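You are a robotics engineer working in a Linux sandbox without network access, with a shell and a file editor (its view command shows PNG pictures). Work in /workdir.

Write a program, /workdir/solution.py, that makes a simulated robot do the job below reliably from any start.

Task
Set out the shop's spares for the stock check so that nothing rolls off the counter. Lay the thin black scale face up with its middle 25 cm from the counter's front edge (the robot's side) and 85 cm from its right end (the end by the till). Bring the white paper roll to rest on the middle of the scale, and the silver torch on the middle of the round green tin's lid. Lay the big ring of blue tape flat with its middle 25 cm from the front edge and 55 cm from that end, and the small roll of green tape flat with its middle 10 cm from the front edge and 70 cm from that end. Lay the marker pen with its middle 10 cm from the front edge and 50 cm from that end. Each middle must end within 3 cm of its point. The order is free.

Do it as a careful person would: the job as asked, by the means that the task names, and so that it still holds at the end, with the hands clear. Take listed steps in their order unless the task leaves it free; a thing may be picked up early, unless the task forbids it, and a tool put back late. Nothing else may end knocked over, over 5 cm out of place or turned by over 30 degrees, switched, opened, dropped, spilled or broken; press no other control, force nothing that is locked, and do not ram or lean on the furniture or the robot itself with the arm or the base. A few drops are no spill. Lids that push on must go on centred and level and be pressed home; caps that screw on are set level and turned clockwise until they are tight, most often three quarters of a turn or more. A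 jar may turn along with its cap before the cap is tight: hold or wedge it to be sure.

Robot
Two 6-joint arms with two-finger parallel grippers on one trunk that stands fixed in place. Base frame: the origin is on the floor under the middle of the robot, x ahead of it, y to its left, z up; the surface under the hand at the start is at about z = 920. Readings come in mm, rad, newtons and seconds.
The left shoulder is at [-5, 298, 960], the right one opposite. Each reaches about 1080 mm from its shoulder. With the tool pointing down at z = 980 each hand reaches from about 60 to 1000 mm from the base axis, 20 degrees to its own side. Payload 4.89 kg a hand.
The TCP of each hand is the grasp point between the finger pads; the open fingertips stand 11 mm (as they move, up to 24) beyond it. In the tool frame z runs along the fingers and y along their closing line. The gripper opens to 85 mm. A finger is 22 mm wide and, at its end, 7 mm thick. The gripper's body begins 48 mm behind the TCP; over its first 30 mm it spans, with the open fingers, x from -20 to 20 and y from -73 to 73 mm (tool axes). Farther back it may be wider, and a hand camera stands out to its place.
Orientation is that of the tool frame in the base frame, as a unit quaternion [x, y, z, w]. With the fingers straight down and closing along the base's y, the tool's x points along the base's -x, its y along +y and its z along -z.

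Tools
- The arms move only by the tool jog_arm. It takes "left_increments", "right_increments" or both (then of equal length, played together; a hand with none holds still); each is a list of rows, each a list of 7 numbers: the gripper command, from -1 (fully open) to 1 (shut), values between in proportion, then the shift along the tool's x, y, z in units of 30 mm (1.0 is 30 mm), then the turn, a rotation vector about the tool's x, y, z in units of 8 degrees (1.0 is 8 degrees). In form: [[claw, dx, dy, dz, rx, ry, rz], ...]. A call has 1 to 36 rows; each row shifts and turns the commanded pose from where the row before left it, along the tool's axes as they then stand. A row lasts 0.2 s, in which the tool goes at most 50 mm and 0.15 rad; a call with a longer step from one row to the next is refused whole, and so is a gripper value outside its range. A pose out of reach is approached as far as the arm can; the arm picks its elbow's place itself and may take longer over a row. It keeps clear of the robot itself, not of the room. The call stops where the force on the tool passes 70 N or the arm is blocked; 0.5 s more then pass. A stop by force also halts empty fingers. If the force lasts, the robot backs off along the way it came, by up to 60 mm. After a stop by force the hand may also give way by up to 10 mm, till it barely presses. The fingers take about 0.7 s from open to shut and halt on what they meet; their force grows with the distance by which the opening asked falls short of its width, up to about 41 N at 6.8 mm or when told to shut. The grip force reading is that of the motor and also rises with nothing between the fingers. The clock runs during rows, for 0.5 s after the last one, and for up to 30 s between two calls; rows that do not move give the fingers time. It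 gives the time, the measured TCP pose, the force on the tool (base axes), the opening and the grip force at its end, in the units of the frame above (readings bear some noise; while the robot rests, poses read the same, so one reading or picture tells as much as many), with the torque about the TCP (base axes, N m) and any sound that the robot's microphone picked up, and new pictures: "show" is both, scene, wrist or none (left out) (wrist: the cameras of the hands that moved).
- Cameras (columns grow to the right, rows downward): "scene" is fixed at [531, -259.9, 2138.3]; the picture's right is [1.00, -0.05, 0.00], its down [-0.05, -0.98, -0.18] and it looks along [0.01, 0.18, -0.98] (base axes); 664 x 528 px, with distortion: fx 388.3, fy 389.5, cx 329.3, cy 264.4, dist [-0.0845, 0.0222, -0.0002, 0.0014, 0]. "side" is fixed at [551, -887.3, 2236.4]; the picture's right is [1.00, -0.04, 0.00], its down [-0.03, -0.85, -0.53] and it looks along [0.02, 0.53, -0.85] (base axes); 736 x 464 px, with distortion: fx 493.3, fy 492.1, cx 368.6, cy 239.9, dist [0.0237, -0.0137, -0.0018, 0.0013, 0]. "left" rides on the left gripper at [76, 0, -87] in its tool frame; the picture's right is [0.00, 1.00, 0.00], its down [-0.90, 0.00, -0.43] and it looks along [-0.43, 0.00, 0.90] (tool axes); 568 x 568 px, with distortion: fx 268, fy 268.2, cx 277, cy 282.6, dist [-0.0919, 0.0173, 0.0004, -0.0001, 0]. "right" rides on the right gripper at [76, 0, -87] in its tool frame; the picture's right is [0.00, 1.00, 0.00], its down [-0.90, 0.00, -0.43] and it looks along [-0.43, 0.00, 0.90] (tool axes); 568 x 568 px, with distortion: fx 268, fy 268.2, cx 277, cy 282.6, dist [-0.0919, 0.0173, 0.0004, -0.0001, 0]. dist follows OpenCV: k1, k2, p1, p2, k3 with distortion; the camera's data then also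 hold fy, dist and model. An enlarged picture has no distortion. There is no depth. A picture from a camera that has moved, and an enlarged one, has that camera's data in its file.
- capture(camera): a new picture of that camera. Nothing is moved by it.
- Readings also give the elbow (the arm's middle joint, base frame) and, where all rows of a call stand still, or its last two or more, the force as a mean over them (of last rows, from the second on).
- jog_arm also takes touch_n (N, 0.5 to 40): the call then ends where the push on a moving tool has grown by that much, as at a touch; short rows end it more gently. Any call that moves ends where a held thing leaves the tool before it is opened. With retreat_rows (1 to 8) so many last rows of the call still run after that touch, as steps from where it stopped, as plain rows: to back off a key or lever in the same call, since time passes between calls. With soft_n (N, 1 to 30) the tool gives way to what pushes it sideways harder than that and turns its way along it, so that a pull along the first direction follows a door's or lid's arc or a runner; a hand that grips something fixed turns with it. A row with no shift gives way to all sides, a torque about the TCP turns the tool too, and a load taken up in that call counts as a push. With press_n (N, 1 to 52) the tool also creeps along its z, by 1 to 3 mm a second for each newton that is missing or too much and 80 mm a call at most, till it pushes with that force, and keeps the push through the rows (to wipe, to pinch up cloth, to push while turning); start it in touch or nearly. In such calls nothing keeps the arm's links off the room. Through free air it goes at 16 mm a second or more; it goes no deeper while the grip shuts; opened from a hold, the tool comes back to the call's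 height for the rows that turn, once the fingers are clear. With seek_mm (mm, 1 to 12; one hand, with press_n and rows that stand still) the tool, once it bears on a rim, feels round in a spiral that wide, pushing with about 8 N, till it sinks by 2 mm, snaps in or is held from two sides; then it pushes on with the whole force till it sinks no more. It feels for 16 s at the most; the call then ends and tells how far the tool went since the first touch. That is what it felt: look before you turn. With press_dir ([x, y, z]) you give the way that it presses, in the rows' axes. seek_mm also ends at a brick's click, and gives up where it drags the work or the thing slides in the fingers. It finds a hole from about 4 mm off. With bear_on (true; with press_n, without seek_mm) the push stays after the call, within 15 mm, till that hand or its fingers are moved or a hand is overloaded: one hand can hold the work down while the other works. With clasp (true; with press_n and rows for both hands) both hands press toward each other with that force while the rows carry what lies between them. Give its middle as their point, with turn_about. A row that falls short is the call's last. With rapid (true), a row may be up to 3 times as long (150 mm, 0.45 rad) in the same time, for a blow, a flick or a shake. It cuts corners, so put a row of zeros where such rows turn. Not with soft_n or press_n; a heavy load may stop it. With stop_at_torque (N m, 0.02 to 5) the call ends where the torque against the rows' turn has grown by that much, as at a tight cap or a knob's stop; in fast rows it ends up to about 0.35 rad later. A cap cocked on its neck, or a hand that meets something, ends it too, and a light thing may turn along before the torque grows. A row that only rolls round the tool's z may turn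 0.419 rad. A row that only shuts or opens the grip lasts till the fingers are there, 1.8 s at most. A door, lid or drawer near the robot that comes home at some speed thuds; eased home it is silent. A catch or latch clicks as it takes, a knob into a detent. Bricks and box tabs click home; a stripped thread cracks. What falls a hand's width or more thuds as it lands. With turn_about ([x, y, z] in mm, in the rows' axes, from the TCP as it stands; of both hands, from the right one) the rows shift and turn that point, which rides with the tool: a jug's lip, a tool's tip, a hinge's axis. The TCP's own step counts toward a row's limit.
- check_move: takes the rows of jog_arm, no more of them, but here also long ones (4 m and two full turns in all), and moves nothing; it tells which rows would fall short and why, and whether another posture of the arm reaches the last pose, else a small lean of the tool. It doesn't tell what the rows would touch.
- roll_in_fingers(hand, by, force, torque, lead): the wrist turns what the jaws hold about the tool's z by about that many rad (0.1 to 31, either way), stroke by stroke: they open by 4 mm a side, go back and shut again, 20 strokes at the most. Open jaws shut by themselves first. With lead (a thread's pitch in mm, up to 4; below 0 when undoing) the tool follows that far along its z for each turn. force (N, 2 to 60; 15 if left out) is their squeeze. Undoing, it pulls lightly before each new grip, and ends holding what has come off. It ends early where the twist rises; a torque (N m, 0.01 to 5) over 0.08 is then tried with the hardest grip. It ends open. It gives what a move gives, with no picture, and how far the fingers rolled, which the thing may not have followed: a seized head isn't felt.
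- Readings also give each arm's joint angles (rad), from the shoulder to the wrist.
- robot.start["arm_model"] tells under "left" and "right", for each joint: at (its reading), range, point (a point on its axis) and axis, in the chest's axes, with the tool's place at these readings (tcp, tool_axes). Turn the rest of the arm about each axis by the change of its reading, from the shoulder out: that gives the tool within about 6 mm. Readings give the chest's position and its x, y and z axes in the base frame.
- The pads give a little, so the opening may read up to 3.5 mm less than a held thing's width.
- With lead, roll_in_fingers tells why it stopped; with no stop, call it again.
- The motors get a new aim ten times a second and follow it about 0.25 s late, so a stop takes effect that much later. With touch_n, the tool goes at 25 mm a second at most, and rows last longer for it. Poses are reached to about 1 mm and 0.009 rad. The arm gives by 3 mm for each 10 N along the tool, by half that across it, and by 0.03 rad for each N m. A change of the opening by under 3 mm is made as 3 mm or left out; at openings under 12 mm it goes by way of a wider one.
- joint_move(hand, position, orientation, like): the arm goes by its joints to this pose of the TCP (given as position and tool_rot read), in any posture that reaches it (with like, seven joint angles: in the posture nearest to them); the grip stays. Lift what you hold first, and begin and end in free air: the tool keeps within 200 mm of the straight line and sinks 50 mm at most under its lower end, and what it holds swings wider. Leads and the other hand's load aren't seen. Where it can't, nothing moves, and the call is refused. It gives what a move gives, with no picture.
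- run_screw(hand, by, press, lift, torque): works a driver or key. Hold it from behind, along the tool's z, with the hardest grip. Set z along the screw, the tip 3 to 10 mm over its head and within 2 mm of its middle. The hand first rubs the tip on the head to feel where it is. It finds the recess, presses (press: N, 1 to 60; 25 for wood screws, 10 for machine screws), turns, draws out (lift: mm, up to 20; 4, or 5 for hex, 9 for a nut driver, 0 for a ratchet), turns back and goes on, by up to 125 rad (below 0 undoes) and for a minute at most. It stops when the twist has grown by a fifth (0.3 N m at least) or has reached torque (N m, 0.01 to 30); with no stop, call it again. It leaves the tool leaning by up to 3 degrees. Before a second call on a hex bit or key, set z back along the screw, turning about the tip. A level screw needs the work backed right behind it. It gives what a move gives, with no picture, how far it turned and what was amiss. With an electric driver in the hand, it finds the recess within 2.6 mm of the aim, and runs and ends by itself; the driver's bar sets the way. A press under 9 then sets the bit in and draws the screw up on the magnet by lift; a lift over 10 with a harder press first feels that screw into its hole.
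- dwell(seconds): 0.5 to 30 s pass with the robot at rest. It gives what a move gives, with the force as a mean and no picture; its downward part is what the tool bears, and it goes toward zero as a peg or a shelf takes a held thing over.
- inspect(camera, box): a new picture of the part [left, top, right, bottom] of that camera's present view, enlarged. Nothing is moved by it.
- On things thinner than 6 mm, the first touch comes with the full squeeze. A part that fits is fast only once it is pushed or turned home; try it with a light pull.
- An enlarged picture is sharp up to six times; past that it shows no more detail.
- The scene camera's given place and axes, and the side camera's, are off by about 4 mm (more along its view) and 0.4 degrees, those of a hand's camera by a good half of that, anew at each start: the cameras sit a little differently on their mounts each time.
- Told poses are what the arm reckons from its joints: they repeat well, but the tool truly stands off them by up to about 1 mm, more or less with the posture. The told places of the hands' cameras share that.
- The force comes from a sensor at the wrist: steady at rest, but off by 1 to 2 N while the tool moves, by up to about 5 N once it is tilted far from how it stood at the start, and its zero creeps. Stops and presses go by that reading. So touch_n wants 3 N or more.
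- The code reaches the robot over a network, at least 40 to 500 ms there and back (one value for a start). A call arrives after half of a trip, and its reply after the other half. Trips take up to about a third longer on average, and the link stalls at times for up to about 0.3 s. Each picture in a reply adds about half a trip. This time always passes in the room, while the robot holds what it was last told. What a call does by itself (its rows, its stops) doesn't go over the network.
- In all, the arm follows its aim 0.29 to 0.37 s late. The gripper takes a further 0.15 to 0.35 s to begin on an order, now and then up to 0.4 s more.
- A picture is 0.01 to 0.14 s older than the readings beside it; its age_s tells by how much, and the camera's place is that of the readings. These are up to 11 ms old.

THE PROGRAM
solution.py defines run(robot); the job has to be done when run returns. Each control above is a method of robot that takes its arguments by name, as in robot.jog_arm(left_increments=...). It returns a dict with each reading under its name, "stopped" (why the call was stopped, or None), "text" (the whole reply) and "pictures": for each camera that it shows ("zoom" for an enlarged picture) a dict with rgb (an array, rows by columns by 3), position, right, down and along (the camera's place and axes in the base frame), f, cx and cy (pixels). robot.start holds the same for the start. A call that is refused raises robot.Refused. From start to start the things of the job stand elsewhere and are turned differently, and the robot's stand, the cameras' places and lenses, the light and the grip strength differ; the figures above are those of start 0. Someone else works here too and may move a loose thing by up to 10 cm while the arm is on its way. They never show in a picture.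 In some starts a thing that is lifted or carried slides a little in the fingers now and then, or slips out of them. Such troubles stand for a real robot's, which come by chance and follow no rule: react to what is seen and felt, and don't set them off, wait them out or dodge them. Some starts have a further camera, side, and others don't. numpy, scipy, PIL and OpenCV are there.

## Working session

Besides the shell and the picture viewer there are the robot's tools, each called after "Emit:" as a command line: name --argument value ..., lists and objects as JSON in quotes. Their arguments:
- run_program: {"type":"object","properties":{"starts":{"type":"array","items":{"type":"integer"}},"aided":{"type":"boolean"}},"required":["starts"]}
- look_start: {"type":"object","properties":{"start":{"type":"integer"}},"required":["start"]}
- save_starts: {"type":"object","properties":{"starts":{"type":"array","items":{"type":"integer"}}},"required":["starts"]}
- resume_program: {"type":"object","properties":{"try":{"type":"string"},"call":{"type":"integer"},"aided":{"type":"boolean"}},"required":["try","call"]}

Start 0 reads:
t: 0.0
left_position: [374.9, 101.5, 1262.9]
left_tool_rot: [0.0, 1.0, 0.0, 0.0]
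left_ft_force: [0.0, 0.0, 0.0]
left_torque: [0.0, 0.0, 0.0]
left_width: 85.1
left_gripper_force: 0.0
left_joint angles: [0.487, -0.106, 0.0, 1.36, 1.253, 1.571, 0.487]
left_elbow: [17.0, 434.8, 1383.1]
right_position: [472.1, -302.3, 1266.3]
right_tool_rot: [0.0, 1.0, 0.0, 0.0]
right_ft_force: [0.0, 0.0, 0.0]
right_torque: [0.0, 0.0, 0.0]
right_width: 85.1
right_gripper_force: 0.0
right_joint angles: [-0.038, -0.15, 0.0, 1.388, 1.239, 1.571, -0.038]
right_elbow: [-2.8, -411.0, 1380.1]
chest position: [0.0, 0.1, 959.9]
chest axes: [[1.0, -0.0002, 0.0], [0.0002, 1.0, 0.0], [0.0, 0.0, 1.0]]
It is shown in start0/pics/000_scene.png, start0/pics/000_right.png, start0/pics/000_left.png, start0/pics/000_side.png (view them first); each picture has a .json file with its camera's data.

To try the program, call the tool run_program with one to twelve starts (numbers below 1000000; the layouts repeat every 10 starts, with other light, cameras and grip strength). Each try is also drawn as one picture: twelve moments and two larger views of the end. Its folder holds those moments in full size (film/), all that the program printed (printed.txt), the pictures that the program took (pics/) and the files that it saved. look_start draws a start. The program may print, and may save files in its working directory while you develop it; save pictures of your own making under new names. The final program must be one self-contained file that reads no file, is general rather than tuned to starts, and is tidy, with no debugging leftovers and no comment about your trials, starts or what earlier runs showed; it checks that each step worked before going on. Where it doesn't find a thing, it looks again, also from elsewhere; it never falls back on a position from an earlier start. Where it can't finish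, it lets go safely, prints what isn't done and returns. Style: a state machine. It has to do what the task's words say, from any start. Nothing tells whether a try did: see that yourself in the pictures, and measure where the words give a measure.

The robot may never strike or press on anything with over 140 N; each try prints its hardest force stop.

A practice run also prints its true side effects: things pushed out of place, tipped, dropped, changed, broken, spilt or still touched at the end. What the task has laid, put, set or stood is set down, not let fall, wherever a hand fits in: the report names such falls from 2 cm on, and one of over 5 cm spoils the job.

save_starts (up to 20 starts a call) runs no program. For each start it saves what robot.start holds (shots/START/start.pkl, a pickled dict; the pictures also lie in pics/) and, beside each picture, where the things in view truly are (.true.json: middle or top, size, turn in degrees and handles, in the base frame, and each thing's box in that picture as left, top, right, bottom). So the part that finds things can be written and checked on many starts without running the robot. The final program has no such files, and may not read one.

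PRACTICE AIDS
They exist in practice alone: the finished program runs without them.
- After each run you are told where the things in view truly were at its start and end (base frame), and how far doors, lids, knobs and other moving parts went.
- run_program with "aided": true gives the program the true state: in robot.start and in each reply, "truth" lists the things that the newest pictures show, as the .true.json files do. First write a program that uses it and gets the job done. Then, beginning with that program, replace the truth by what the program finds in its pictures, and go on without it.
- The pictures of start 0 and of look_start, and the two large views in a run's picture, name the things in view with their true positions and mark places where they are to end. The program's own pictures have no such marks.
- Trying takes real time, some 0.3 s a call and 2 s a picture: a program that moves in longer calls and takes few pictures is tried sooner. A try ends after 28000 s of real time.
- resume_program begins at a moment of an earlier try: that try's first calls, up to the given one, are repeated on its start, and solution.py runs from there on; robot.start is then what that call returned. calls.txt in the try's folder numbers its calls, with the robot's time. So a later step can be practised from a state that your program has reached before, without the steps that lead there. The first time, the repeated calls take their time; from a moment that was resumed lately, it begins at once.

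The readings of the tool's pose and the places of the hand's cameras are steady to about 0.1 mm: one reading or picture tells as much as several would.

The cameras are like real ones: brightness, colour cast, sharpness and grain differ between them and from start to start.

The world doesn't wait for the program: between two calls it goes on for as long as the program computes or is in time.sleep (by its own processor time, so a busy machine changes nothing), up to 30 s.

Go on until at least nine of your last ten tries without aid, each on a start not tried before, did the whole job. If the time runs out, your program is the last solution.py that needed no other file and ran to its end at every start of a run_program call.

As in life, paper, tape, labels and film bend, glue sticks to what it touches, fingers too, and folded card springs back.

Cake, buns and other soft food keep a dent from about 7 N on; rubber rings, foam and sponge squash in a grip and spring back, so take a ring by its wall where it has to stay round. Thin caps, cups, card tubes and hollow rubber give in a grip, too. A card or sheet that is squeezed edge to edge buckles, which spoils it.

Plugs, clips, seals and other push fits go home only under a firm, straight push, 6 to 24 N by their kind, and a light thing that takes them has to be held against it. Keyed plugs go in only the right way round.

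```bash
cd /workdir; ls -laR . | head -50; cat start0/pics/*.json; nproc; python3 -V; python3 -c "import cv2, scipy, numpy; print(cv2.__version__, scipy.__version__, numpy.__version__)"
```

```text
.:
total 16
drwxr-xr-x  4 agent agent 4096 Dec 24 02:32 .
drwxr-xr-x 22 root  root  4096 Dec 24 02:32 ..
drwxr-xr-x  2 agent agent 4096 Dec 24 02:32 pics
drwxr-xr-x  3 agent agent 4096 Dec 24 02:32 start0

./pics:
total 8
drwxr-xr-x 2 agent agent 4096 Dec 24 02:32 .
drwxr-xr-x 4 agent agent 4096 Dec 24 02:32 ..

./start0:
total 12
drwxr-xr-x 3 agent agent 4096 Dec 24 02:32 .
drwxr-xr-x 4 agent agent 4096 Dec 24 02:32 ..
drwxr-xr-x 2 agent agent 4096 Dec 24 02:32 pics

./start0/pics:
total 1820
drwxr-xr-x 2 agent agent   4096 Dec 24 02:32 .
drwxr-xr-x 3 agent agent   4096 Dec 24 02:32 ..
-rw-r--r-- 1 agent agent    272 Jan  1  1970 000_left.json
-rw-r--r-- 1 agent agent 467360 Jan  1  1970 000_left.png
-rw-r--r-- 1 agent agent    273 Jan  1  1970 000_right.json
-rw-r--r-- 1 agent agent 399339 Jan  1  1970 000_right.png
-rw-r--r-- 1 agent agent    276 Jan  1  1970 000_scene.json
-rw-r--r-- 1 agent agent 499133 Jan  1  1970 000_scene.png
-rw-r--r-- 1 agent agent    276 Jan  1  1970 000_side.json
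-rw-r--r-- 1 agent agent 464584 Jan  1  1970 000_side.png
{"position": [298.6, 101.0, 1350.0], "right": [-0.0002, 1.0, 0.0001], "down": [0.9029, 0.0002, 0.4297], "along": [0.4297, 0.0003, -0.9029], "f": 268.0, "cx": 277.0, "cy": 282.6, "fy": 268.2, "dist": [-0.0919, 0.0173, 0.0004, -0.0001, 0], "model": "radial", "age_s": 0.088}{"position": [396.6, -302.7, 1352.5], "right": [0.0011, 1.0, 0.0002], "down": [0.9027, -0.001, 0.4304], "along": [0.4304, -0.0004, -0.9027], "f": 268.0, "cx": 277.0, "cy": 282.6, "fy": 268.2, "dist": [-0.0919, 0.0173, 0.0004, -0.0001, 0], "model": "radial", "age_s": 0.089}{"position": [531.0, -259.9, 2138.3], "right": [0.9985, -0.0541, 0.0], "down": [-0.0533, -0.9829, -0.1764], "along": [0.0095, 0.1761, -0.9843], "f": 388.3, "cx": 329.3, "cy": 264.4, "fy": 389.5, "dist": [-0.0845, 0.0222, -0.0002, 0.0014, 0], "model": "radial", "age_s": 0.088}{"position": [551.0, -887.3, 2236.4], "right": [0.9993, -0.0387, 0.0], "down": [-0.0327, -0.8456, -0.5328], "along": [0.0206, 0.5324, -0.8463], "f": 493.3, "cx": 368.6, "cy": 239.9, "fy": 492.1, "dist": [0.0237, -0.0137, -0.0018, 0.0013, 0], "model": "radial", "age_s": 0.085}2
Python 3.13.15
4.12.0 1.16.1 2.3.5
```

View /workdir/start0/pics/000_scene.png

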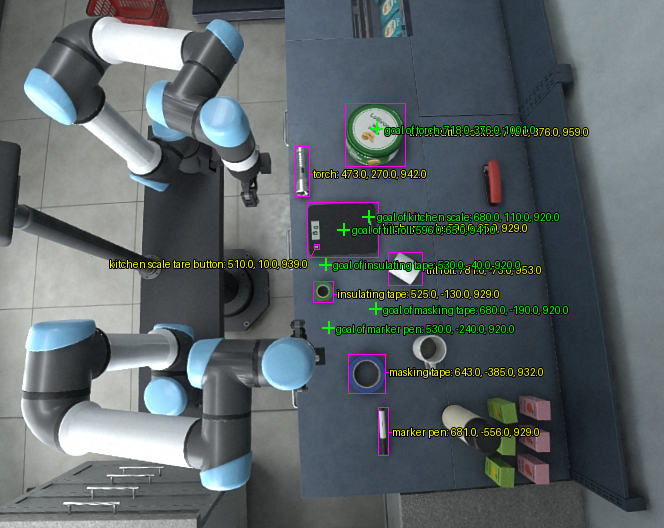

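View /workdir/start0/pics/000_right.png

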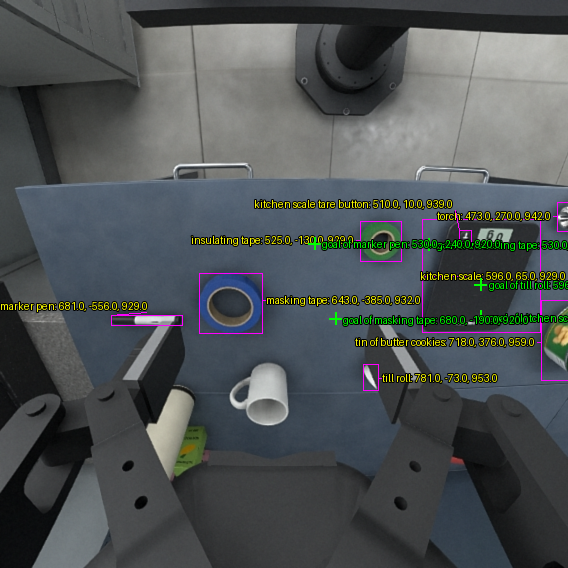

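View /workdir/start0/pics/000_left.png

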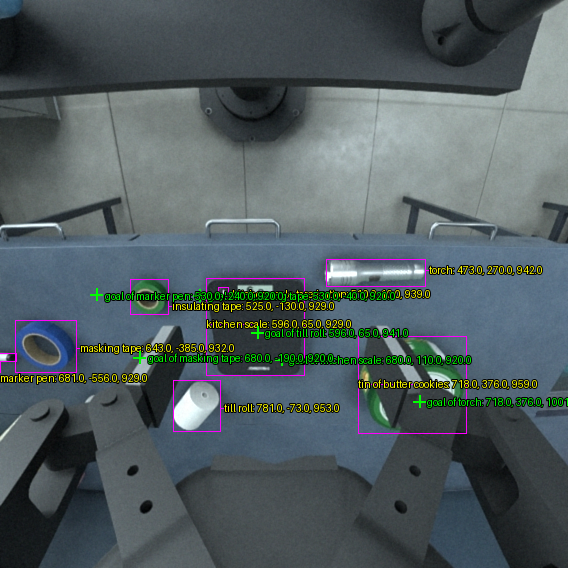

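View /workdir/start0/pics/000_side.png

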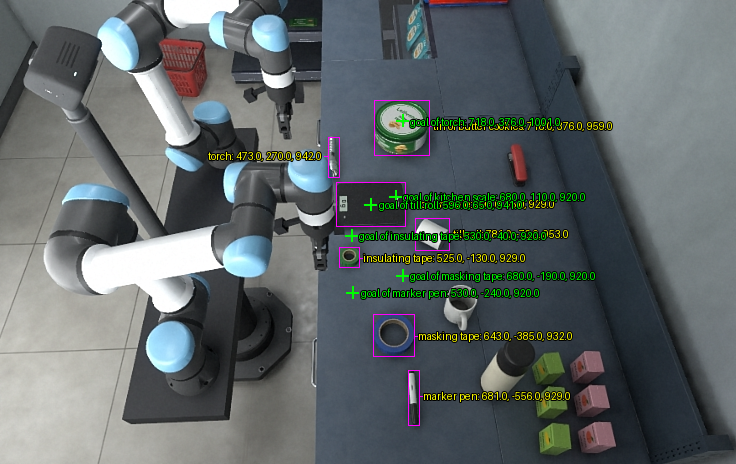

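Emit:
save_starts --starts '[0,1,2,3,4,5,6,7,8,9,10,11,12,13,14,15,16,17,18,19]'

```text
shots/0: start.pkl, pics/000_scene.true.json, pics/000_right.true.json, pics/000_left.true.json, pics/000_side.true.json
shots/1: start.pkl, pics/000_scene.true.json, pics/000_right.true.json, pics/000_left.true.json, pics/000_side.true.json
shots/2: start.pkl, pics/000_scene.true.json, pics/000_right.true.json, pics/000_left.true.json, pics/000_side.true.json
shots/3: start.pkl, pics/000_scene.true.json, pics/000_right.true.json, pics/000_left.true.json, pics/000_side.true.json
shots/4: start.pkl, pics/000_scene.true.json, pics/000_right.true.json, pics/000_left.true.json, pics/000_side.true.json
shots/5: start.pkl, pics/000_scene.true.json, pics/000_right.true.json, pics/000_left.true.json, pics/000_side.true.json
shots/6: start.pkl, pics/000_scene.true.json, pics/000_right.true.json, pics/000_left.true.json, pics/000_side.true.json
shots/7: start.pkl, pics/000_scene.true.json, pics/000_right.true.json, pics/000_left.true.json, pics/000_side.true.json
shots/8: start.pkl, pics/000_scene.true.json, pics/000_right.true.json, pics/000_left.true.json, pics/000_side.true.json
shots/9: start.pkl, pics/000_scene.true.json, pics/000_right.true.json, pics/000_left.true.json, pics/000_side.true.json
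shots/10: start.pkl, pics/000_scene.true.json, pics/000_right.true.json, pics/000_left.true.json, pics/000_side.true.json
shots/11: start.pkl, pics/000_scene.true.json, pics/000_right.true.json, pics/000_left.true.json, pics/000_side.true.json
shots/12: start.pkl, pics/000_scene.true.json, pics/000_right.true.json, pics/000_left.true.json, pics/000_side.true.json
shots/13: start.pkl, pics/000_scene.true.json, pics/000_right.true.json, pics/000_left.true.json, pics/000_side.true.json
shots/14: start.pkl, pics/000_scene.true.json, pics/000_right.true.json, pics/000_left.true.json, pics/000_side.true.json
shots/15: start.pkl, pics/000_scene.true.json, pics/000_right.true.json, pics/000_left.true.json, pics/000_side.true.json
shots/16: start.pkl, pics/000_scene.true.json, pics/000_right.true.json, pics/000_left.true.json, pics/000_side.true.json
shots/17: start.pkl, pics/000_scene.true.json, pics/000_right.true.json, pics/000_left.true.json, pics/000_side.true.json
shots/18: start.pkl, pics/000_scene.true.json, pics/000_right.true.json, pics/000_left.true.json, pics/000_side.true.json
shots/19: start.pkl, pics/000_scene.true.json, pics/000_right.true.json, pics/000_left.true.json, pics/000_side.true.json
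```

```bash
cd /workdir; ls -R shots/0 shots/1; cat shots/0/pics/000_scene.true.json; python3 -c "
import pickle
d=pickle.load(open('shots/0/start.pkl','rb'))
for k,v in d.items():
    if k=='pictures':
        for c,p in v.items(): print(c,{a:(b.shape if hasattr(b,'shape') and a=='rgb' else b) for a,b in p.items()})
    else: print(k,repr(v))
"
```

```text
shots/0:
pics
start.pkl

shots/0/pics:
000_left.json
000_left.png
000_left.true.json
000_right.json
000_right.png
000_right.true.json
000_scene.json
000_scene.png
000_scene.true.json
000_side.json
000_side.png
000_side.true.json

shots/1:
pics
start.pkl

shots/1/pics:
000_left.json
000_left.png
000_left.true.json
000_right.json
000_right.png
000_right.true.json
000_scene.json
000_scene.png
000_scene.true.json
000_side.json
000_side.png
000_side.true.json
{"time_s": 0.0, "things": [{"name": "kitchen scale", "centre": [596.0, 65.0, 929.0], "size": [170.0, 220.0, 18.0], "yaw": -90.0, "tilt": 0, "foot_top_z": [920.0, 938.0], "box": [307, 202, 378, 257]}, {"name": "packing counter", "top": [840.0, 25.0, 920.0], "size": [1510.0, 800.0], "yaw": -90.0}, {"name": "till roll", "centre": [781.0, -73.0, 953.0], "size": [80.0, 66.0, 66.0], "yaw": 145.0, "tilt": 0, "foot_top_z": [920.0, 986.0], "box": [388, 252, 422, 285]}, {"name": "torch", "centre": [473.0, 270.0, 942.0], "size": [167.0, 44.0, 44.0], "yaw": -90.0, "tilt": 0, "foot_top_z": [920.0, 964.0], "handles": [[472.0, 293.0, 938.0]], "box": [295, 146, 309, 196]}, {"name": "tin of butter cookies", "centre": [718.0, 376.0, 959.0], "size": [190.0, 190.0, 78.0], "yaw": -41.0, "tilt": 0, "foot_top_z": [920.0, 998.0], "box": [345, 103, 405, 166]}, {"name": "masking tape", "centre": [643.0, -385.0, 932.0], "size": [112.0, 112.0, 25.0], "yaw": -121.0, "tilt": 0, "foot_top_z": [920.0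, 945.0], "box": [348, 354, 385, 393]}, {"name": "insulating tape", "centre": [525.0, -130.0, 929.0], "size": [62.0, 62.0, 19.0], "yaw": 166.0, "tilt": 0, "foot_top_z": [920.0, 939.0], "box": [313, 281, 333, 302]}, {"name": "marker pen", "centre": [681.0, -556.0, 929.0], "size": [135.0, 20.0, 18.0], "yaw": -90.0, "tilt": 0, "foot_top_z": [920.0, 938.0], "box": [378, 407, 388, 455]}, {"name": "kitchen scale tare button", "centre": [510.0, 10.0, 939.0], "handles": [[510.0, 10.0, 941.0]], "moves": "slides", "axis": [0.0, 0.0, -1.0], "now": -0.0, "shut_open": [0.0, 2.0], "box": [314, 244, 319, 249]}]}stopped None
text 't: 0.0\nleft_position: [374.9, 101.5, 1262.9]\nleft_tool_rot: [0.0, 1.0, 0.0, 0.0]\nleft_ft_force: [0.0, 0.0, 0.0]\nleft_torque: [0.0, 0.0, 0.0]\nleft_width: 85.1\nleft_gripper_force: 0.0\nleft_joint angles: [0.487, -0.106, 0.0, 1.36, 1.253, 1.571, 0.487]\nleft_elbow: [17.0, 434.8, 1383.1]\nright_position: [472.1, -302.3, 1266.3]\nright_tool_rot: [0.0, 1.0, 0.0, 0.0]\nright_ft_force: [0.0, 0.0, 0.0]\nright_torque: [0.0, 0.0, 0.0]\nright_width: 85.1\nright_gripper_force: 0.0\nright_joint angles: [-0.038, -0.15, 0.0, 1.388, 1.239, 1.571, -0.038]\nright_elbow: [-2.8, -411.0, 1380.1]\nchest position: [0.0, 0.1, 959.9]\nchest axes: [[1.0, -0.0002, 0.0], [0.0002, 1.0, 0.0], [0.0, 0.0, 1.0]]'
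t 0.0
left_position [374.9, 101.5, 1262.9]
left_tool_rot [0.0, 1.0, 0.0, 0.0]
left_ft_force [0.0, 0.0, 0.0]
left_torque [0.0, 0.0, 0.0]
left_width 85.1
left_gripper_force 0.0
left_joint angles [0.487, -0.106, 0.0, 1.36, 1.253, 1.571, 0.487]
left_elbow [17.0, 434.8, 1383.1]
right_position [472.1, -302.3, 1266.3]
right_tool_rot [0.0, 1.0, 0.0, 0.0]
right_ft_force [0.0, 0.0, 0.0]
right_torque [0.0, 0.0, 0.0]
right_width 85.1
right_gripper_force 0.0
right_joint angles [-0.038, -0.15, 0.0, 1.388, 1.239, 1.571, -0.038]
right_elbow [-2.8, -411.0, 1380.1]
chest position [0.0, 0.1, 959.9]
chest axes [[1.0, -0.0002, 0.0], [0.0002, 1.0, 0.0], [0.0, 0.0, 1.0]]
scene {'position': array([ 531. , -259.9, 2138.3]), 'right': array([ 0.9985, -0.0541,  0.    ]), 'down': array([-0.0533, -0.9829, -0.1764]), 'along': array([ 0.0095,  0.1761, -0.9843]), 'f': 388.3, 'cx': 329.3, 'cy': 264.4, 'fy': 389.5, 'dist': array([-0.0845,  0.0222, -0.0002,  0.0014,  0.    ]), 'model': 'radial', 'age_s': 0.088, 'rgb': (528, 664, 3)}
right {'position': array([ 396.6, -302.7, 1352.5]), 'right': array([1.1e-03, 1.0e+00, 2.0e-04]), 'down': array([ 0.9027, -0.001 ,  0.4304]), 'along': array([ 4.304e-01, -4.000e-04, -9.027e-01]), 'f': 268.0, 'cx': 277.0, 'cy': 282.6, 'fy': 268.2, 'dist': array([-0.0919,  0.0173,  0.0004, -0.0001,  0.    ]), 'model': 'radial', 'age_s': 0.089, 'rgb': (568, 568, 3)}
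left {'position': array([ 298.6,  101. , 1350. ]), 'right': array([-2.e-04,  1.e+00,  1.e-04]), 'down': array([9.029e-01, 2.000e-04, 4.297e-01]), 'along': array([ 4.297e-01,  3.000e-04, -9.029e-01]), 'f': 268.0, 'cx': 277.0, 'cy': 282.6, 'fy': 268.2, 'dist': array([-0.0919,  0.0173,  0.0004, -0.0001,  0.    ]), 'model': 'radial', 'age_s': 0.088, 'rgb': (568, 568, 3)}
side {'position': array([ 551. , -887.3, 2236.4]), 'right': array([ 0.9993, -0.0387,  0.    ]), 'down': array([-0.0327, -0.8456, -0.5328]), 'along': array([ 0.0206,  0.5324, -0.8463]), 'f': 493.3, 'cx': 368.6, 'cy': 239.9, 'fy': 492.1, 'dist': array([ 0.0237, -0.0137, -0.0018,  0.0013,  0.    ]), 'model': 'radial', 'age_s': 0.085, 'rgb': (464, 736, 3)}
arm_model {'left': {'at': [0.48695, -0.10664, 0.0, 1.35979, 1.25315, 1.57027, 0.48764], 'range': [[-2.96706, 2.96706], [-1.65806, 1.95477], [0.0, 0.0], [0.03491, 2.86234], [-1.15192, 4.76475], [-2.96706, 2.96706], [-3.05433, 3.05433]], 'point': [[60.0, 420.0, 0.0], [-4.6, 298.0, 0.0], [-4.6, 298.0, 0.0], [16.8, 435.0, 422.6], [345.9, 260.7, 545.0], [286.5, 148.5, 545.0], [374.8, 101.7, 444.9]], 'axis': [[0.0, 0.0, -1.0], [0.4679, 0.8838, 0.0], [0.0, 0.0, 0.0], [0.4679, 0.8838, 0.0], [-0.4679, -0.8838, 0.0], [0.8838, -0.4679, -0.0002], [0.0003, 0.0003, 1.0]], 'slides': [False, False, False, False, False, False, False], 'tcp': [374.8, 101.6, 302.9], 'tool_axes': [[-1.0, -0.0008, 0.0003], [-0.0008, 1.0, -0.0003], [-0.0003, -0.0003, -1.0]]}, 'right': {'at': [-0.03927, -0.1494, 0.0, 1.38789, 1.23866, 1.5708, -0.0391], 'range': [[-2.96706, 2.96706], [-1.65806, 1.95477], [0.0, 0.0], [0.03491, 2.86234], [-1.15192, 4.76475], [-2.96706, 2.96706], [-3.05433, 3.05433]], 'point': [[60.0, -420.0, 0.0], [65.4, -282.1, 0.0], [65.4, -282.1, 0.0], [-3.0, -410.5, 420.3], [367.3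, -425.1, 548.2], [372.3, -298.2, 548.2], [472.2, -302.1, 448.2]], 'axis': [[0.0, 0.0, 1.0], [0.0393, 0.9992, 0.0], [0.0, 0.0, 0.0], [0.0393, 0.9992, 0.0], [-0.0393, -0.9992, 0.0], [-0.9992, 0.0393, -0.0003], [0.0003, 0.0, -1.0]], 'slides': [False, False, False, False, False, False, False], 'tcp': [472.3, -302.1, 306.2], 'tool_axes': [[-1.0, 0.0002, -0.0003], [0.0002, 1.0, 0.0], [0.0003, 0.0, -1.0]]}}
```

```bash
cd /workdir; cat > dump.py <<'E'
import pickle,json,glob,sys
for s in range(20):
    d=pickle.load(open(f'shots/{s}/start.pkl','rb'))
    print('---',s,d['left_position'],d['right_position'],d['left_tool_rot'],d['chest position'],list(d['pictures']), d['pictures']['scene']['position'], d['pictures']['scene']['rgb'].shape,d['pictures']['left']['rgb'].shape,d['pictures']['left']['f'])
    seen={}
    for f in glob.glob(f'shots/{s}/pics/*.true.json'):
        for t in json.load(open(f))['things']: seen[t['name']]=t
    for n,t in sorted(seen.items()):
        print('   ',n,t.get('centre',t.get('top')),t.get('size'),t.get('yaw'),t.get('tilt'),t.get('handles',''))
E
python3 dump.py
```

```text
--- 0 [374.9, 101.5, 1262.9] [472.1, -302.3, 1266.3] [0.0, 1.0, 0.0, 0.0] [0.0, 0.1, 959.9] ['scene', 'right', 'left', 'side'] [ 531.  -259.9 2138.3] (528, 664, 3) (568, 568, 3) 268.0
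    insulating tape [525.0, -130.0, 929.0] [62.0, 62.0, 19.0] 166.0 0 
    kitchen scale [596.0, 65.0, 929.0] [170.0, 220.0, 18.0] -90.0 0 
    kitchen scale tare button [510.0, 10.0, 939.0] None None None [[510.0, 10.0, 941.0]]
    marker pen [681.0, -556.0, 929.0] [135.0, 20.0, 18.0] -90.0 0 
    masking tape [643.0, -385.0, 932.0] [112.0, 112.0, 25.0] -121.0 0 
    packing counter [840.0, 25.0, 920.0] [1510.0, 800.0] -90.0 None 
    till roll [781.0, -73.0, 953.0] [80.0, 66.0, 66.0] 145.0 0 
    tin of butter cookies [718.0, 376.0, 959.0] [190.0, 190.0, 78.0] -41.0 0 
    torch [473.0, 270.0, 942.0] [167.0, 44.0, 44.0] -90.0 0 [[472.0, 293.0, 938.0]]
--- 1 [386.1, 40.5, 1244.7] [401.1, -252.8, 1269.3] [0.0, 1.0, 0.0, 0.0] [-0.0, 0.1, 960.2] ['scene', 'right', 'left', 'side'] [ 836.1  163.6 2274.6] (528, 664, 3) (568, 568, 3) 268.0
    insulating tape [546.0, -273.0, 929.0] [62.0, 62.0, 19.0] -9.0 0 
    kitchen scale [588.0, -46.0, 929.0] [170.0, 220.0, 18.0] -90.0 0 
    kitchen scale tare button [502.0, -101.0, 939.0] None None None [[502.0, -101.0, 941.0]]
    marker pen [507.0, -698.0, 929.0] [135.0, 20.0, 18.0] -90.0 0 
    masking tape [569.0, -444.0, 932.0] [112.0, 112.0, 25.0] 6.0 0 
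    packing counter [840.0, -25.0, 920.0] [1510.0, 800.0] -90.0 None 
    stationery drawer [542.0, -15.0, 828.0] None None None [[412.0, -15.0, 828.0]]
    till roll [664.0, -234.0, 953.0] [80.0, 66.0, 66.0] 106.0 0 
    tin of butter cookies [760.0, 607.0, 959.0] [190.0, 190.0, 78.0] 101.0 0 
    torch [484.0, 173.0, 942.0] [167.0, 44.0, 44.0] -90.0 0 [[483.0, 196.0, 938.0]]
--- 2 [518.3, 213.6, 1189.3] [491.9, -269.0, 1222.6] [0.001, 1.0, 0.0, 0.0] [-0.0, -0.1, 960.1] ['scene', 'right', 'left', 'side'] [ 898.   212.7 2230.6] (528, 664, 3) (568, 568, 3) 268.0
    insulating tape [587.0, -252.0, 929.0] [62.0, 62.0, 19.0] -167.0 0 
    kitchen scale [589.0, 198.0, 929.0] [170.0, 220.0, 18.0] -90.0 0 
    kitchen scale tare button [503.0, 143.0, 939.0] None None None [[503.0, 143.0, 941.0]]
    marker pen [715.0, -662.0, 929.0] [135.0, 20.0, 18.0] -90.0 0 
    masking tape [682.0, -490.0, 932.0] [112.0, 112.0, 25.0] 131.0 0 
    packing counter [890.0, -25.0, 920.0] [1510.0, 800.0] -90.0 None 
    spares drawer [592.0, 440.0, 828.0] None None None [[462.0, 440.0, 828.0]]
    stationery drawer [592.0, -15.0, 828.0] None None None [[462.0, -15.0, 828.0]]
    till roll [712.0, -154.0, 953.0] [80.0, 66.0, 66.0] -91.0 0 
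    tin of butter cookies [781.0, 580.0, 959.0] [190.0, 190.0, 78.0] -97.0 0 
    torch [528.0, 493.0, 942.0] [167.0, 44.0, 44.0] -90.0 0 [[527.0, 516.0, 938.0]]
--- 3 [454.8, 136.2, 1186.3] [505.5, -242.4, 1166.1] [-0.001, 1.0, -0.001, 0.0] [-0.1, 0.0, 959.9] ['scene', 'right', 'left', 'side'] [ 756.9  116.9 2192.4] (528, 664, 3) (568, 568, 3) 268.0
    cleaning drawer [592.0, -470.0, 828.0] None None None [[462.0, -470.0, 828.0]]
    insulating tape [570.0, -199.0, 929.0] [62.0, 62.0, 19.0] 85.0 0 
    kitchen scale [704.0, 193.0, 929.0] [170.0, 220.0, 18.0] -90.0 0 
    kitchen scale tare button [618.0, 138.0, 939.0] None None None [[618.0, 138.0, 941.0]]
    marker pen [515.0, -462.0, 929.0] [135.0, 20.0, 18.0] -90.0 0 
    masking tape [693.0, -304.0, 932.0] [112.0, 112.0, 25.0] 32.0 0 
    mug [880.0, -388.0, 967.0] [116.0, 78.0, 95.0] -90.0 0 [[880.0, -442.0, 975.0]]
    packing counter [890.0, -25.0, 920.0] [1510.0, 800.0] -90.0 None 
    stationery drawer [592.0, -15.0, 828.0] None None None [[462.0, -15.0, 828.0]]
    till roll [838.0, -181.0, 953.0] [80.0, 66.0, 66.0] 108.0 0 
    tin of butter cookies [751.0, 620.0, 959.0] [190.0, 190.0, 78.0] 89.0 0 
    torch [543.0, 171.0, 942.0] [167.0, 44.0, 44.0] -90.0 0 [[542.0, 194.0, 938.0]]
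--- 4 [382.6, 65.5, 1260.7] [479.9, -289.1, 1201.6] [0.0, 1.0, -0.001, 0.0] [-0.1, -0.1, 960.1] ['scene', 'right', 'left', 'side'] [ 925.1  -18.6 2136.4] (528, 664, 3) (568, 568, 3) 268.0
    insulating tape [573.0, -293.0, 929.0] [62.0, 62.0, 19.0] -70.0 0 
    kitchen scale [806.0, 46.0, 929.0] [170.0, 220.0, 18.0] -90.0 0 
    marker pen [781.0, -579.0, 929.0] [135.0, 20.0, 18.0] -90.0 0 
    masking tape [696.0, -430.0, 932.0] [112.0, 112.0, 25.0] -95.0 0 
    packing counter [890.0, -75.0, 920.0] [1510.0, 800.0] -90.0 None 
    stationery drawer [592.0, -65.0, 828.0] None None None [[462.0, -65.0, 828.0]]
    till roll [756.0, -261.0, 953.0] [80.0, 66.0, 66.0] 134.0 0 
    tin of butter cookies [776.0, 386.0, 959.0] [190.0, 190.0, 78.0] 63.0 0 
    torch [606.0, 345.0, 942.0] [167.0, 44.0, 44.0] -90.0 0 [[605.0, 368.0, 938.0]]
--- 5 [458.2, 122.3, 1194.1] [518.1, -214.2, 1183.5] [-0.001, 1.0, -0.001, 0.0] [0.2, -0.1, 960.0] ['scene', 'right', 'left', 'side'] [ 787.2  220.1 2162.3] (528, 664, 3) (568, 568, 3) 268.0
    cleaning drawer [592.0, -420.0, 828.0] None None None [[462.0, -420.0, 828.0]]
    insulating tape [574.0, -193.0, 929.0] [62.0, 62.0, 19.0] -162.0 0 
    kitchen scale [630.0, 52.0, 929.0] [170.0, 220.0, 18.0] -90.0 0 
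    kitchen scale tare button [544.0, -3.0, 939.0] None None None [[544.0, -3.0, 941.0]]
    marker pen [577.0, -412.0, 929.0] [135.0, 20.0, 18.0] -90.0 0 
    masking tape [688.0, -444.0, 932.0] [112.0, 112.0, 25.0] -125.0 0 
    mug [880.0, -338.0, 967.0] [116.0, 78.0, 95.0] -90.0 0 [[880.0, -392.0, 975.0]]
    packing counter [890.0, 25.0, 920.0] [1510.0, 800.0] -90.0 None 
    stationery drawer [592.0, 35.0, 828.0] None None None [[462.0, 35.0, 828.0]]
    till roll [833.0, -115.0, 953.0] [80.0, 66.0, 66.0] -92.0 0 
    tin of butter cookies [851.0, 546.0, 959.0] [190.0, 190.0, 78.0] 70.0 0 
    torch [670.0, 416.0, 942.0] [167.0, 44.0, 44.0] -90.0 0 [[669.0, 439.0, 938.0]]
--- 6 [388.0, 8.6, 1244.7] [441.3, -438.8, 1209.6] [0.0, 1.0, 0.0, 0.0] [-0.0, -0.1, 960.1] ['scene', 'right', 'left', 'side'] [ 756.4 -158.9 2096.2] (528, 664, 3) (568, 568, 3) 268.0
    cleaning drawer [592.0, -520.0, 828.0] None None None [[462.0, -520.0, 828.0]]
    insulating tape [549.0, -375.0, 929.0] [62.0, 62.0, 19.0] -13.0 0 
    kitchen scale [643.0, -235.0, 929.0] [170.0, 220.0, 18.0] -90.0 0 
    kitchen scale tare button [557.0, -290.0, 939.0] None None None [[557.0, -290.0, 941.0]]
    marker pen [773.0, -488.0, 929.0] [135.0, 20.0, 18.0] -90.0 0 
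    masking tape [671.0, -546.0, 932.0] [112.0, 112.0, 25.0] 92.0 0 
    packing counter [890.0, -75.0, 920.0] [1510.0, 800.0] -90.0 None 
    till roll [830.0, -241.0, 953.0] [80.0, 66.0, 66.0] -8.0 0 
    tin of butter cookies [762.0, 310.0, 959.0] [190.0, 190.0, 78.0] 162.0 0 
    torch [548.0, 249.0, 942.0] [167.0, 44.0, 44.0] -90.0 0 [[547.0, 272.0, 938.0]]
--- 7 [376.4, 94.0, 1240.0] [461.5, -317.8, 1187.5] [0.0, 1.0, 0.0, -0.001] [-0.2, 0.0, 960.1] ['scene', 'right', 'left', 'side'] [ 913.9  134.3 2058.2] (528, 664, 3) (568, 568, 3) 268.0
    cleaning drawer [592.0, -470.0, 828.0] None None None [[462.0, -470.0, 828.0]]
    insulating tape [570.0, -212.0, 929.0] [62.0, 62.0, 19.0] -19.0 0 
    kitchen scale [682.0, -54.0, 929.0] [170.0, 220.0, 18.0] -90.0 0 
    kitchen scale tare button [596.0, -109.0, 939.0] None None None [[596.0, -109.0, 941.0]]
    marker pen [576.0, -452.0, 929.0] [135.0, 20.0, 18.0] -90.0 0 
    masking tape [689.0, -362.0, 932.0] [112.0, 112.0, 25.0] 174.0 0 
    packing counter [890.0, -25.0, 920.0] [1510.0, 800.0] -90.0 None 
    till roll [877.0, -144.0, 953.0] [80.0, 66.0, 66.0] -18.0 0 
    tin of butter cookies [824.0, 436.0, 959.0] [190.0, 190.0, 78.0] -176.0 0 
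    torch [647.0, 361.0, 942.0] [167.0, 44.0, 44.0] -90.0 0 [[646.0, 384.0, 938.0]]
--- 8 [463.5, 101.4, 1183.1] [432.8, -355.8, 1238.3] [-0.001, 1.0, -0.001, 0.0] [-0.4, -0.0, 960.0] ['scene', 'right', 'left', 'side'] [ 652.8 -158.2 2147.9] (528, 664, 3) (568, 568, 3) 268.0
    cleaning drawer [542.0, -470.0, 828.0] None None None [[412.0, -470.0, 828.0]]
    insulating tape [547.0, -297.0, 929.0] [62.0, 62.0, 19.0] -8.0 0 
    kitchen scale [552.0, -131.0, 929.0] [170.0, 220.0, 18.0] -90.0 0 
    kitchen scale tare button [466.0, -186.0, 939.0] None None None [[466.0, -186.0, 941.0]]
    marker pen [590.0, -664.0, 929.0] [135.0, 20.0, 18.0] -90.0 0 
    masking tape [664.0, -423.0, 932.0] [112.0, 112.0, 25.0] 161.0 0 
    packing counter [840.0, -25.0, 920.0] [1510.0, 800.0] -90.0 None 
    stationery drawer [542.0, -15.0, 828.0] None None None [[412.0, -15.0, 828.0]]
    till roll [750.0, -203.0, 953.0] [80.0, 66.0, 66.0] 93.0 0 
    tin of butter cookies [773.0, 315.0, 959.0] [190.0, 190.0, 78.0] 92.0 0 
    torch [559.0, 307.0, 942.0] [167.0, 44.0, 44.0] -90.0 0 [[558.0, 330.0, 938.0]]
--- 9 [464.1, 97.2, 1162.7] [458.5, -322.1, 1205.8] [0.0, 1.0, 0.0, 0.0] [0.1, -0.1, 960.0] ['scene', 'right', 'left', 'side'] [ 569.4   21.1 2278.8] (528, 664, 3) (568, 568, 3) 268.0
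    cleaning drawer [642.0, -470.0, 828.0] None None None [[512.0, -470.0, 828.0]]
    insulating tape [655.0, -303.0, 929.0] [62.0, 62.0, 19.0] 87.0 0 
    kitchen scale [762.0, -66.0, 929.0] [170.0, 220.0, 18.0] -90.0 0 
    kitchen scale tare button [676.0, -121.0, 939.0] None None None [[676.0, -121.0, 941.0]]
    marker pen [569.0, -676.0, 929.0] [135.0, 20.0, 18.0] -90.0 0 
    masking tape [733.0, -548.0, 932.0] [112.0, 112.0, 25.0] 117.0 0 
    packing counter [940.0, -25.0, 920.0] [1510.0, 800.0] -90.0 None 
    stationery drawer [642.0, -15.0, 828.0] None None None [[512.0, -15.0, 828.0]]
    till roll [936.0, -212.0, 953.0] [80.0, 66.0, 66.0] -142.0 0 
    tin of butter cookies [877.0, 565.0, 959.0] [190.0, 190.0, 78.0] -4.0 0 
    torch [580.0, 504.0, 942.0] [167.0, 44.0, 44.0] -90.0 0 [[579.0, 527.0, 938.0]]
--- 10 [379.1, 84.1, 1229.3] [514.9, -221.2, 1170.5] [0.0, 1.0, 0.0, 0.001] [-0.0, -0.1, 960.0] ['scene', 'right', 'left', 'side'] [ 805.5 -130.1 2127.9] (528, 664, 3) (568, 568, 3) 268.0
    cleaning drawer [542.0, -420.0, 828.0] None None None [[412.0, -420.0, 828.0]]
    insulating tape [525.0, -130.0, 929.0] [62.0, 62.0, 19.0] 166.0 0 
    kitchen scale [596.0, 65.0, 929.0] [170.0, 220.0, 18.0] -90.0 0 
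    kitchen scale tare button [510.0, 10.0, 939.0] None None None [[510.0, 10.0, 941.0]]
    marker pen [681.0, -556.0, 929.0] [135.0, 20.0, 18.0] -90.0 0 
    masking tape [643.0, -385.0, 932.0] [112.0, 112.0, 25.0] -121.0 0 
    mug [830.0, -338.0, 967.0] [116.0, 78.0, 95.0] -90.0 0 [[830.0, -392.0, 975.0]]
    packing counter [840.0, 25.0, 920.0] [1510.0, 800.0] -90.0 None 
    stationery drawer [542.0, 35.0, 828.0] None None None [[412.0, 35.0, 828.0]]
    till roll [781.0, -73.0, 953.0] [80.0, 66.0, 66.0] 145.0 0 
    tin of butter cookies [718.0, 376.0, 959.0] [190.0, 190.0, 78.0] -41.0 0 
    torch [473.0, 270.0, 942.0] [167.0, 44.0, 44.0] -90.0 0 [[472.0, 293.0, 938.0]]
--- 11 [385.6, 46.0, 1243.4] [449.9, -333.1, 1242.2] [0.0, 1.0, 0.0, 0.0] [0.0, 0.1, 959.9] ['scene', 'right', 'left', 'side'] [ 509.   191.8 2296. ] (528, 664, 3) (568, 568, 3) 268.0
    cleaning drawer [542.0, -470.0, 828.0] None None None [[412.0, -470.0, 828.0]]
    insulating tape [546.0, -273.0, 929.0] [62.0, 62.0, 19.0] -9.0 0 
    kitchen scale [588.0, -46.0, 929.0] [170.0, 220.0, 18.0] -90.0 0 
    kitchen scale tare button [502.0, -101.0, 939.0] None None None [[502.0, -101.0, 941.0]]
    marker pen [507.0, -698.0, 929.0] [135.0, 20.0, 18.0] -90.0 0 
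    masking tape [569.0, -444.0, 932.0] [112.0, 112.0, 25.0] 6.0 0 
    packing counter [840.0, -25.0, 920.0] [1510.0, 800.0] -90.0 None 
    stationery drawer [542.0, -15.0, 828.0] None None None [[412.0, -15.0, 828.0]]
    till roll [664.0, -234.0, 953.0] [80.0, 66.0, 66.0] 106.0 0 
    tin of butter cookies [760.0, 607.0, 959.0] [190.0, 190.0, 78.0] 101.0 0 
    torch [484.0, 173.0, 942.0] [167.0, 44.0, 44.0] -90.0 0 [[483.0, 196.0, 938.0]]
--- 12 [448.8, 153.1, 1204.2] [403.9, -248.0, 1267.2] [0.0, 1.0, 0.0, 0.0] [0.1, 0.1, 960.2] ['scene', 'right', 'left', 'side'] [ 457.7  338.5 2224.3] (528, 664, 3) (568, 568, 3) 268.0
    insulating tape [587.0, -252.0, 929.0] [62.0, 62.0, 19.0] -167.0 0 
    kitchen scale [589.0, 198.0, 929.0] [170.0, 220.0, 18.0] -90.0 0 
    kitchen scale tare button [503.0, 143.0, 939.0] None None None [[503.0, 143.0, 941.0]]
    marker pen [715.0, -662.0, 929.0] [135.0, 20.0, 18.0] -90.0 0 
    masking tape [682.0, -490.0, 932.0] [112.0, 112.0, 25.0] 131.0 0 
    packing counter [890.0, -25.0, 920.0] [1510.0, 800.0] -90.0 None 
    stationery drawer [592.0, -15.0, 828.0] None None None [[462.0, -15.0, 828.0]]
    till roll [712.0, -154.0, 953.0] [80.0, 66.0, 66.0] -91.0 0 
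    tin of butter cookies [781.0, 580.0, 959.0] [190.0, 190.0, 78.0] -97.0 0 
    torch [528.0, 493.0, 942.0] [167.0, 44.0, 44.0] -90.0 0 [[527.0, 516.0, 938.0]]
--- 13 [434.6, 188.7, 1266.9] [415.8, -228.2, 1269.4] [0.0, 1.0, -0.001, 0.001] [0.1, -0.0, 960.0] ['scene', 'right', 'left', 'side'] [ 640.1    9.4 2199.9] (528, 664, 3) (568, 568, 3) 268.0
    insulating tape [570.0, -199.0, 929.0] [62.0, 62.0, 19.0] 85.0 0 
    kitchen scale [704.0, 193.0, 929.0] [170.0, 220.0, 18.0] -90.0 0 
    kitchen scale tare button [618.0, 138.0, 939.0] None None None [[618.0, 138.0, 941.0]]
    marker pen [515.0, -462.0, 929.0] [135.0, 20.0, 18.0] -90.0 0 
    masking tape [693.0, -304.0, 932.0] [112.0, 112.0, 25.0] 32.0 0 
    packing counter [890.0, -25.0, 920.0] [1510.0, 800.0] -90.0 None 
    till roll [838.0, -181.0, 953.0] [80.0, 66.0, 66.0] 108.0 0 
    tin of butter cookies [751.0, 620.0, 959.0] [190.0, 190.0, 78.0] 89.0 0 
    torch [543.0, 171.0, 942.0] [167.0, 44.0, 44.0] -90.0 0 [[542.0, 194.0, 938.0]]
--- 14 [457.0, 127.0, 1195.9] [494.0, -396.4, 1221.2] [0.001, 1.0, 0.0, 0.0] [0.0, 0.1, 959.9] ['scene', 'right', 'left', 'side'] [ 493.2   62.4 2165.9] (528, 664, 3) (568, 568, 3) 268.0
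    cleaning drawer [592.0, -520.0, 828.0] None None None [[462.0, -520.0, 828.0]]
    insulating tape [573.0, -293.0, 929.0] [62.0, 62.0, 19.0] -70.0 0 
    kitchen scale [806.0, 46.0, 929.0] [170.0, 220.0, 18.0] -90.0 0 
    kitchen scale tare button [720.0, -9.0, 939.0] None None None [[720.0, -9.0, 941.0]]
    marker pen [781.0, -579.0, 929.0] [135.0, 20.0, 18.0] -90.0 0 
    masking tape [696.0, -430.0, 932.0] [112.0, 112.0, 25.0] -95.0 0 
    packing counter [890.0, -75.0, 920.0] [1510.0, 800.0] -90.0 None 
    stationery drawer [592.0, -65.0, 828.0] None None None [[462.0, -65.0, 828.0]]
    till roll [756.0, -261.0, 953.0] [80.0, 66.0, 66.0] 134.0 0 
    tin of butter cookies [776.0, 386.0, 959.0] [190.0, 190.0, 78.0] 63.0 0 
    torch [606.0, 345.0, 942.0] [167.0, 44.0, 44.0] -90.0 0 [[605.0, 368.0, 938.0]]
--- 15 [517.0, 216.9, 1213.9] [491.4, -269.9, 1219.4] [0.0, 1.0, 0.0, 0.0] [0.1, -0.1, 959.9] ['scene', 'right', 'left', 'side'] [ 858.    16.7 2159.5] (528, 664, 3) (568, 568, 3) 268.0
    cleaning drawer [592.0, -420.0, 828.0] None None None [[462.0, -420.0, 828.0]]
    insulating tape [574.0, -193.0, 929.0] [62.0, 62.0, 19.0] -162.0 0 
    kitchen scale [630.0, 52.0, 929.0] [170.0, 220.0, 18.0] -90.0 0 
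    kitchen scale tare button [544.0, -3.0, 939.0] None None None [[544.0, -3.0, 941.0]]
    marker pen [577.0, -412.0, 929.0] [135.0, 20.0, 18.0] -90.0 0 
    masking tape [688.0, -444.0, 932.0] [112.0, 112.0, 25.0] -125.0 0 
    packing counter [890.0, 25.0, 920.0] [1510.0, 800.0] -90.0 None 
    stationery drawer [592.0, 35.0, 828.0] None None None [[462.0, 35.0, 828.0]]
    till roll [833.0, -115.0, 953.0] [80.0, 66.0, 66.0] -92.0 0 
    tin of butter cookies [851.0, 546.0, 959.0] [190.0, 190.0, 78.0] 70.0 0 
    torch [670.0, 416.0, 942.0] [167.0, 44.0, 44.0] -90.0 0 [[669.0, 439.0, 938.0]]
--- 16 [387.5, 22.1, 1252.9] [450.1, -334.2, 1246.3] [0.0, 1.0, 0.0, -0.001] [-0.0, -0.0, 960.2] ['scene', 'right', 'left', 'side'] [ 789.7  124.  2070. ] (528, 664, 3) (568, 568, 3) 268.0
    insulating tape [549.0, -375.0, 929.0] [62.0, 62.0, 19.0] -13.0 0 
    kitchen scale [643.0, -235.0, 929.0] [170.0, 220.0, 18.0] -90.0 0 
    kitchen scale tare button [557.0, -290.0, 939.0] None None None [[557.0, -290.0, 941.0]]
    marker pen [773.0, -488.0, 929.0] [135.0, 20.0, 18.0] -90.0 0 
    masking tape [671.0, -546.0, 932.0] [112.0, 112.0, 25.0] 92.0 0 
    packing counter [890.0, -75.0, 920.0] [1510.0, 800.0] -90.0 None 
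    till roll [830.0, -241.0, 953.0] [80.0, 66.0, 66.0] -8.0 0 
    tin of butter cookies [762.0, 310.0, 959.0] [190.0, 190.0, 78.0] 162.0 0 
    torch [548.0, 249.0, 942.0] [167.0, 44.0, 44.0] -90.0 0 [[547.0, 272.0, 938.0]]
--- 17 [529.8, 183.0, 1176.3] [491.3, -269.7, 1247.2] [0.0, 1.0, 0.0, 0.0] [0.1, -0.0, 959.9] ['scene', 'right', 'left', 'side'] [ 835.2   88.6 2083.5] (528, 664, 3) (568, 568, 3) 268.0
    insulating tape [570.0, -212.0, 929.0] [62.0, 62.0, 19.0] -19.0 0 
    kitchen scale [682.0, -54.0, 929.0] [170.0, 220.0, 18.0] -90.0 0 
    kitchen scale tare button [596.0, -109.0, 939.0] None None None [[596.0, -109.0, 941.0]]
    marker pen [576.0, -452.0, 929.0] [135.0, 20.0, 18.0] -90.0 0 
    masking tape [689.0, -362.0, 932.0] [112.0, 112.0, 25.0] 174.0 0 
    packing counter [890.0, -25.0, 920.0] [1510.0, 800.0] -90.0 None 
    spares drawer [592.0, 440.0, 828.0] None None None [[462.0, 440.0, 828.0]]
    stationery drawer [592.0, -15.0, 828.0] None None None [[462.0, -15.0, 828.0]]
    till roll [877.0, -144.0, 953.0] [80.0, 66.0, 66.0] -18.0 0 
    tin of butter cookies [824.0, 436.0, 959.0] [190.0, 190.0, 78.0] -176.0 0 
    torch [647.0, 361.0, 942.0] [167.0, 44.0, 44.0] -90.0 0 [[646.0, 384.0, 938.0]]
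--- 18 [386.2, 36.0, 1262.6] [465.9, -312.0, 1238.9] [0.0, 1.0, 0.0, 0.0] [0.1, -0.2, 960.1] ['scene', 'right', 'left', 'side'] [ 998.3 -168.2 2062.7] (528, 664, 3) (568, 568, 3) 268.0
    cleaning drawer [542.0, -470.0, 828.0] None None None [[412.0, -470.0, 828.0]]
    insulating tape [547.0, -297.0, 929.0] [62.0, 62.0, 19.0] -8.0 0 
    kitchen scale [552.0, -131.0, 929.0] [170.0, 220.0, 18.0] -90.0 0 
    kitchen scale tare button [466.0, -186.0, 939.0] None None None [[466.0, -186.0, 941.0]]
    marker pen [590.0, -664.0, 929.0] [135.0, 20.0, 18.0] -90.0 0 
    masking tape [664.0, -423.0, 932.0] [112.0, 112.0, 25.0] 161.0 0 
    packing counter [840.0, -25.0, 920.0] [1510.0, 800.0] -90.0 None 
    till roll [750.0, -203.0, 953.0] [80.0, 66.0, 66.0] 93.0 0 
    tin of butter cookies [773.0, 315.0, 959.0] [190.0, 190.0, 78.0] 92.0 0 
    torch [559.0, 307.0, 942.0] [167.0, 44.0, 44.0] -90.0 0 [[558.0, 330.0, 938.0]]
--- 19 [383.7, 55.6, 1223.5] [491.6, -269.0, 1188.9] [0.0, 1.0, -0.002, -0.001] [-0.1, -0.1, 959.9] ['scene', 'right', 'left', 'side'] [ 840.6   15.4 2274.6] (528, 664, 3) (568, 568, 3) 268.0
    cleaning drawer [642.0, -470.0, 828.0] None None None [[512.0, -470.0, 828.0]]
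    insulating tape [655.0, -303.0, 929.0] [62.0, 62.0, 19.0] 87.0 0 
    kitchen scale [762.0, -66.0, 929.0] [170.0, 220.0, 18.0] -90.0 0 
    kitchen scale tare button [676.0, -121.0, 939.0] None None None [[676.0, -121.0, 941.0]]
    marker pen [569.0, -676.0, 929.0] [135.0, 20.0, 18.0] -90.0 0 
    masking tape [733.0, -548.0, 932.0] [112.0, 112.0, 25.0] 117.0 0 
    packing counter [940.0, -25.0, 920.0] [1510.0, 800.0] -90.0 None 
    till roll [936.0, -212.0, 953.0] [80.0, 66.0, 66.0] -142.0 0 
    tin of butter cookies [877.0, 565.0, 959.0] [190.0, 190.0, 78.0] -4.0 0 
    torch [580.0, 504.0, 942.0] [167.0, 44.0, 44.0] -90.0 0 [[579.0, 527.0, 938.0]]
```

```bash
cd /workdir; mkdir -p my; python3 -c "
from PIL import Image
import pickle
for g in range(3):
    W=Image.new('RGB',(1400,1120))
    for i in range(4):
        s=g*4+i
        d=pickle.load(open(f'shots/{s}/start.pkl','rb'))
        W.paste(Image.fromarray(d['pictures']['scene']['rgb']),((i%2)*700,(i//2)*560))
    W.save(f'my/scenes{g}.png')
"
```

```text
(no output)
```

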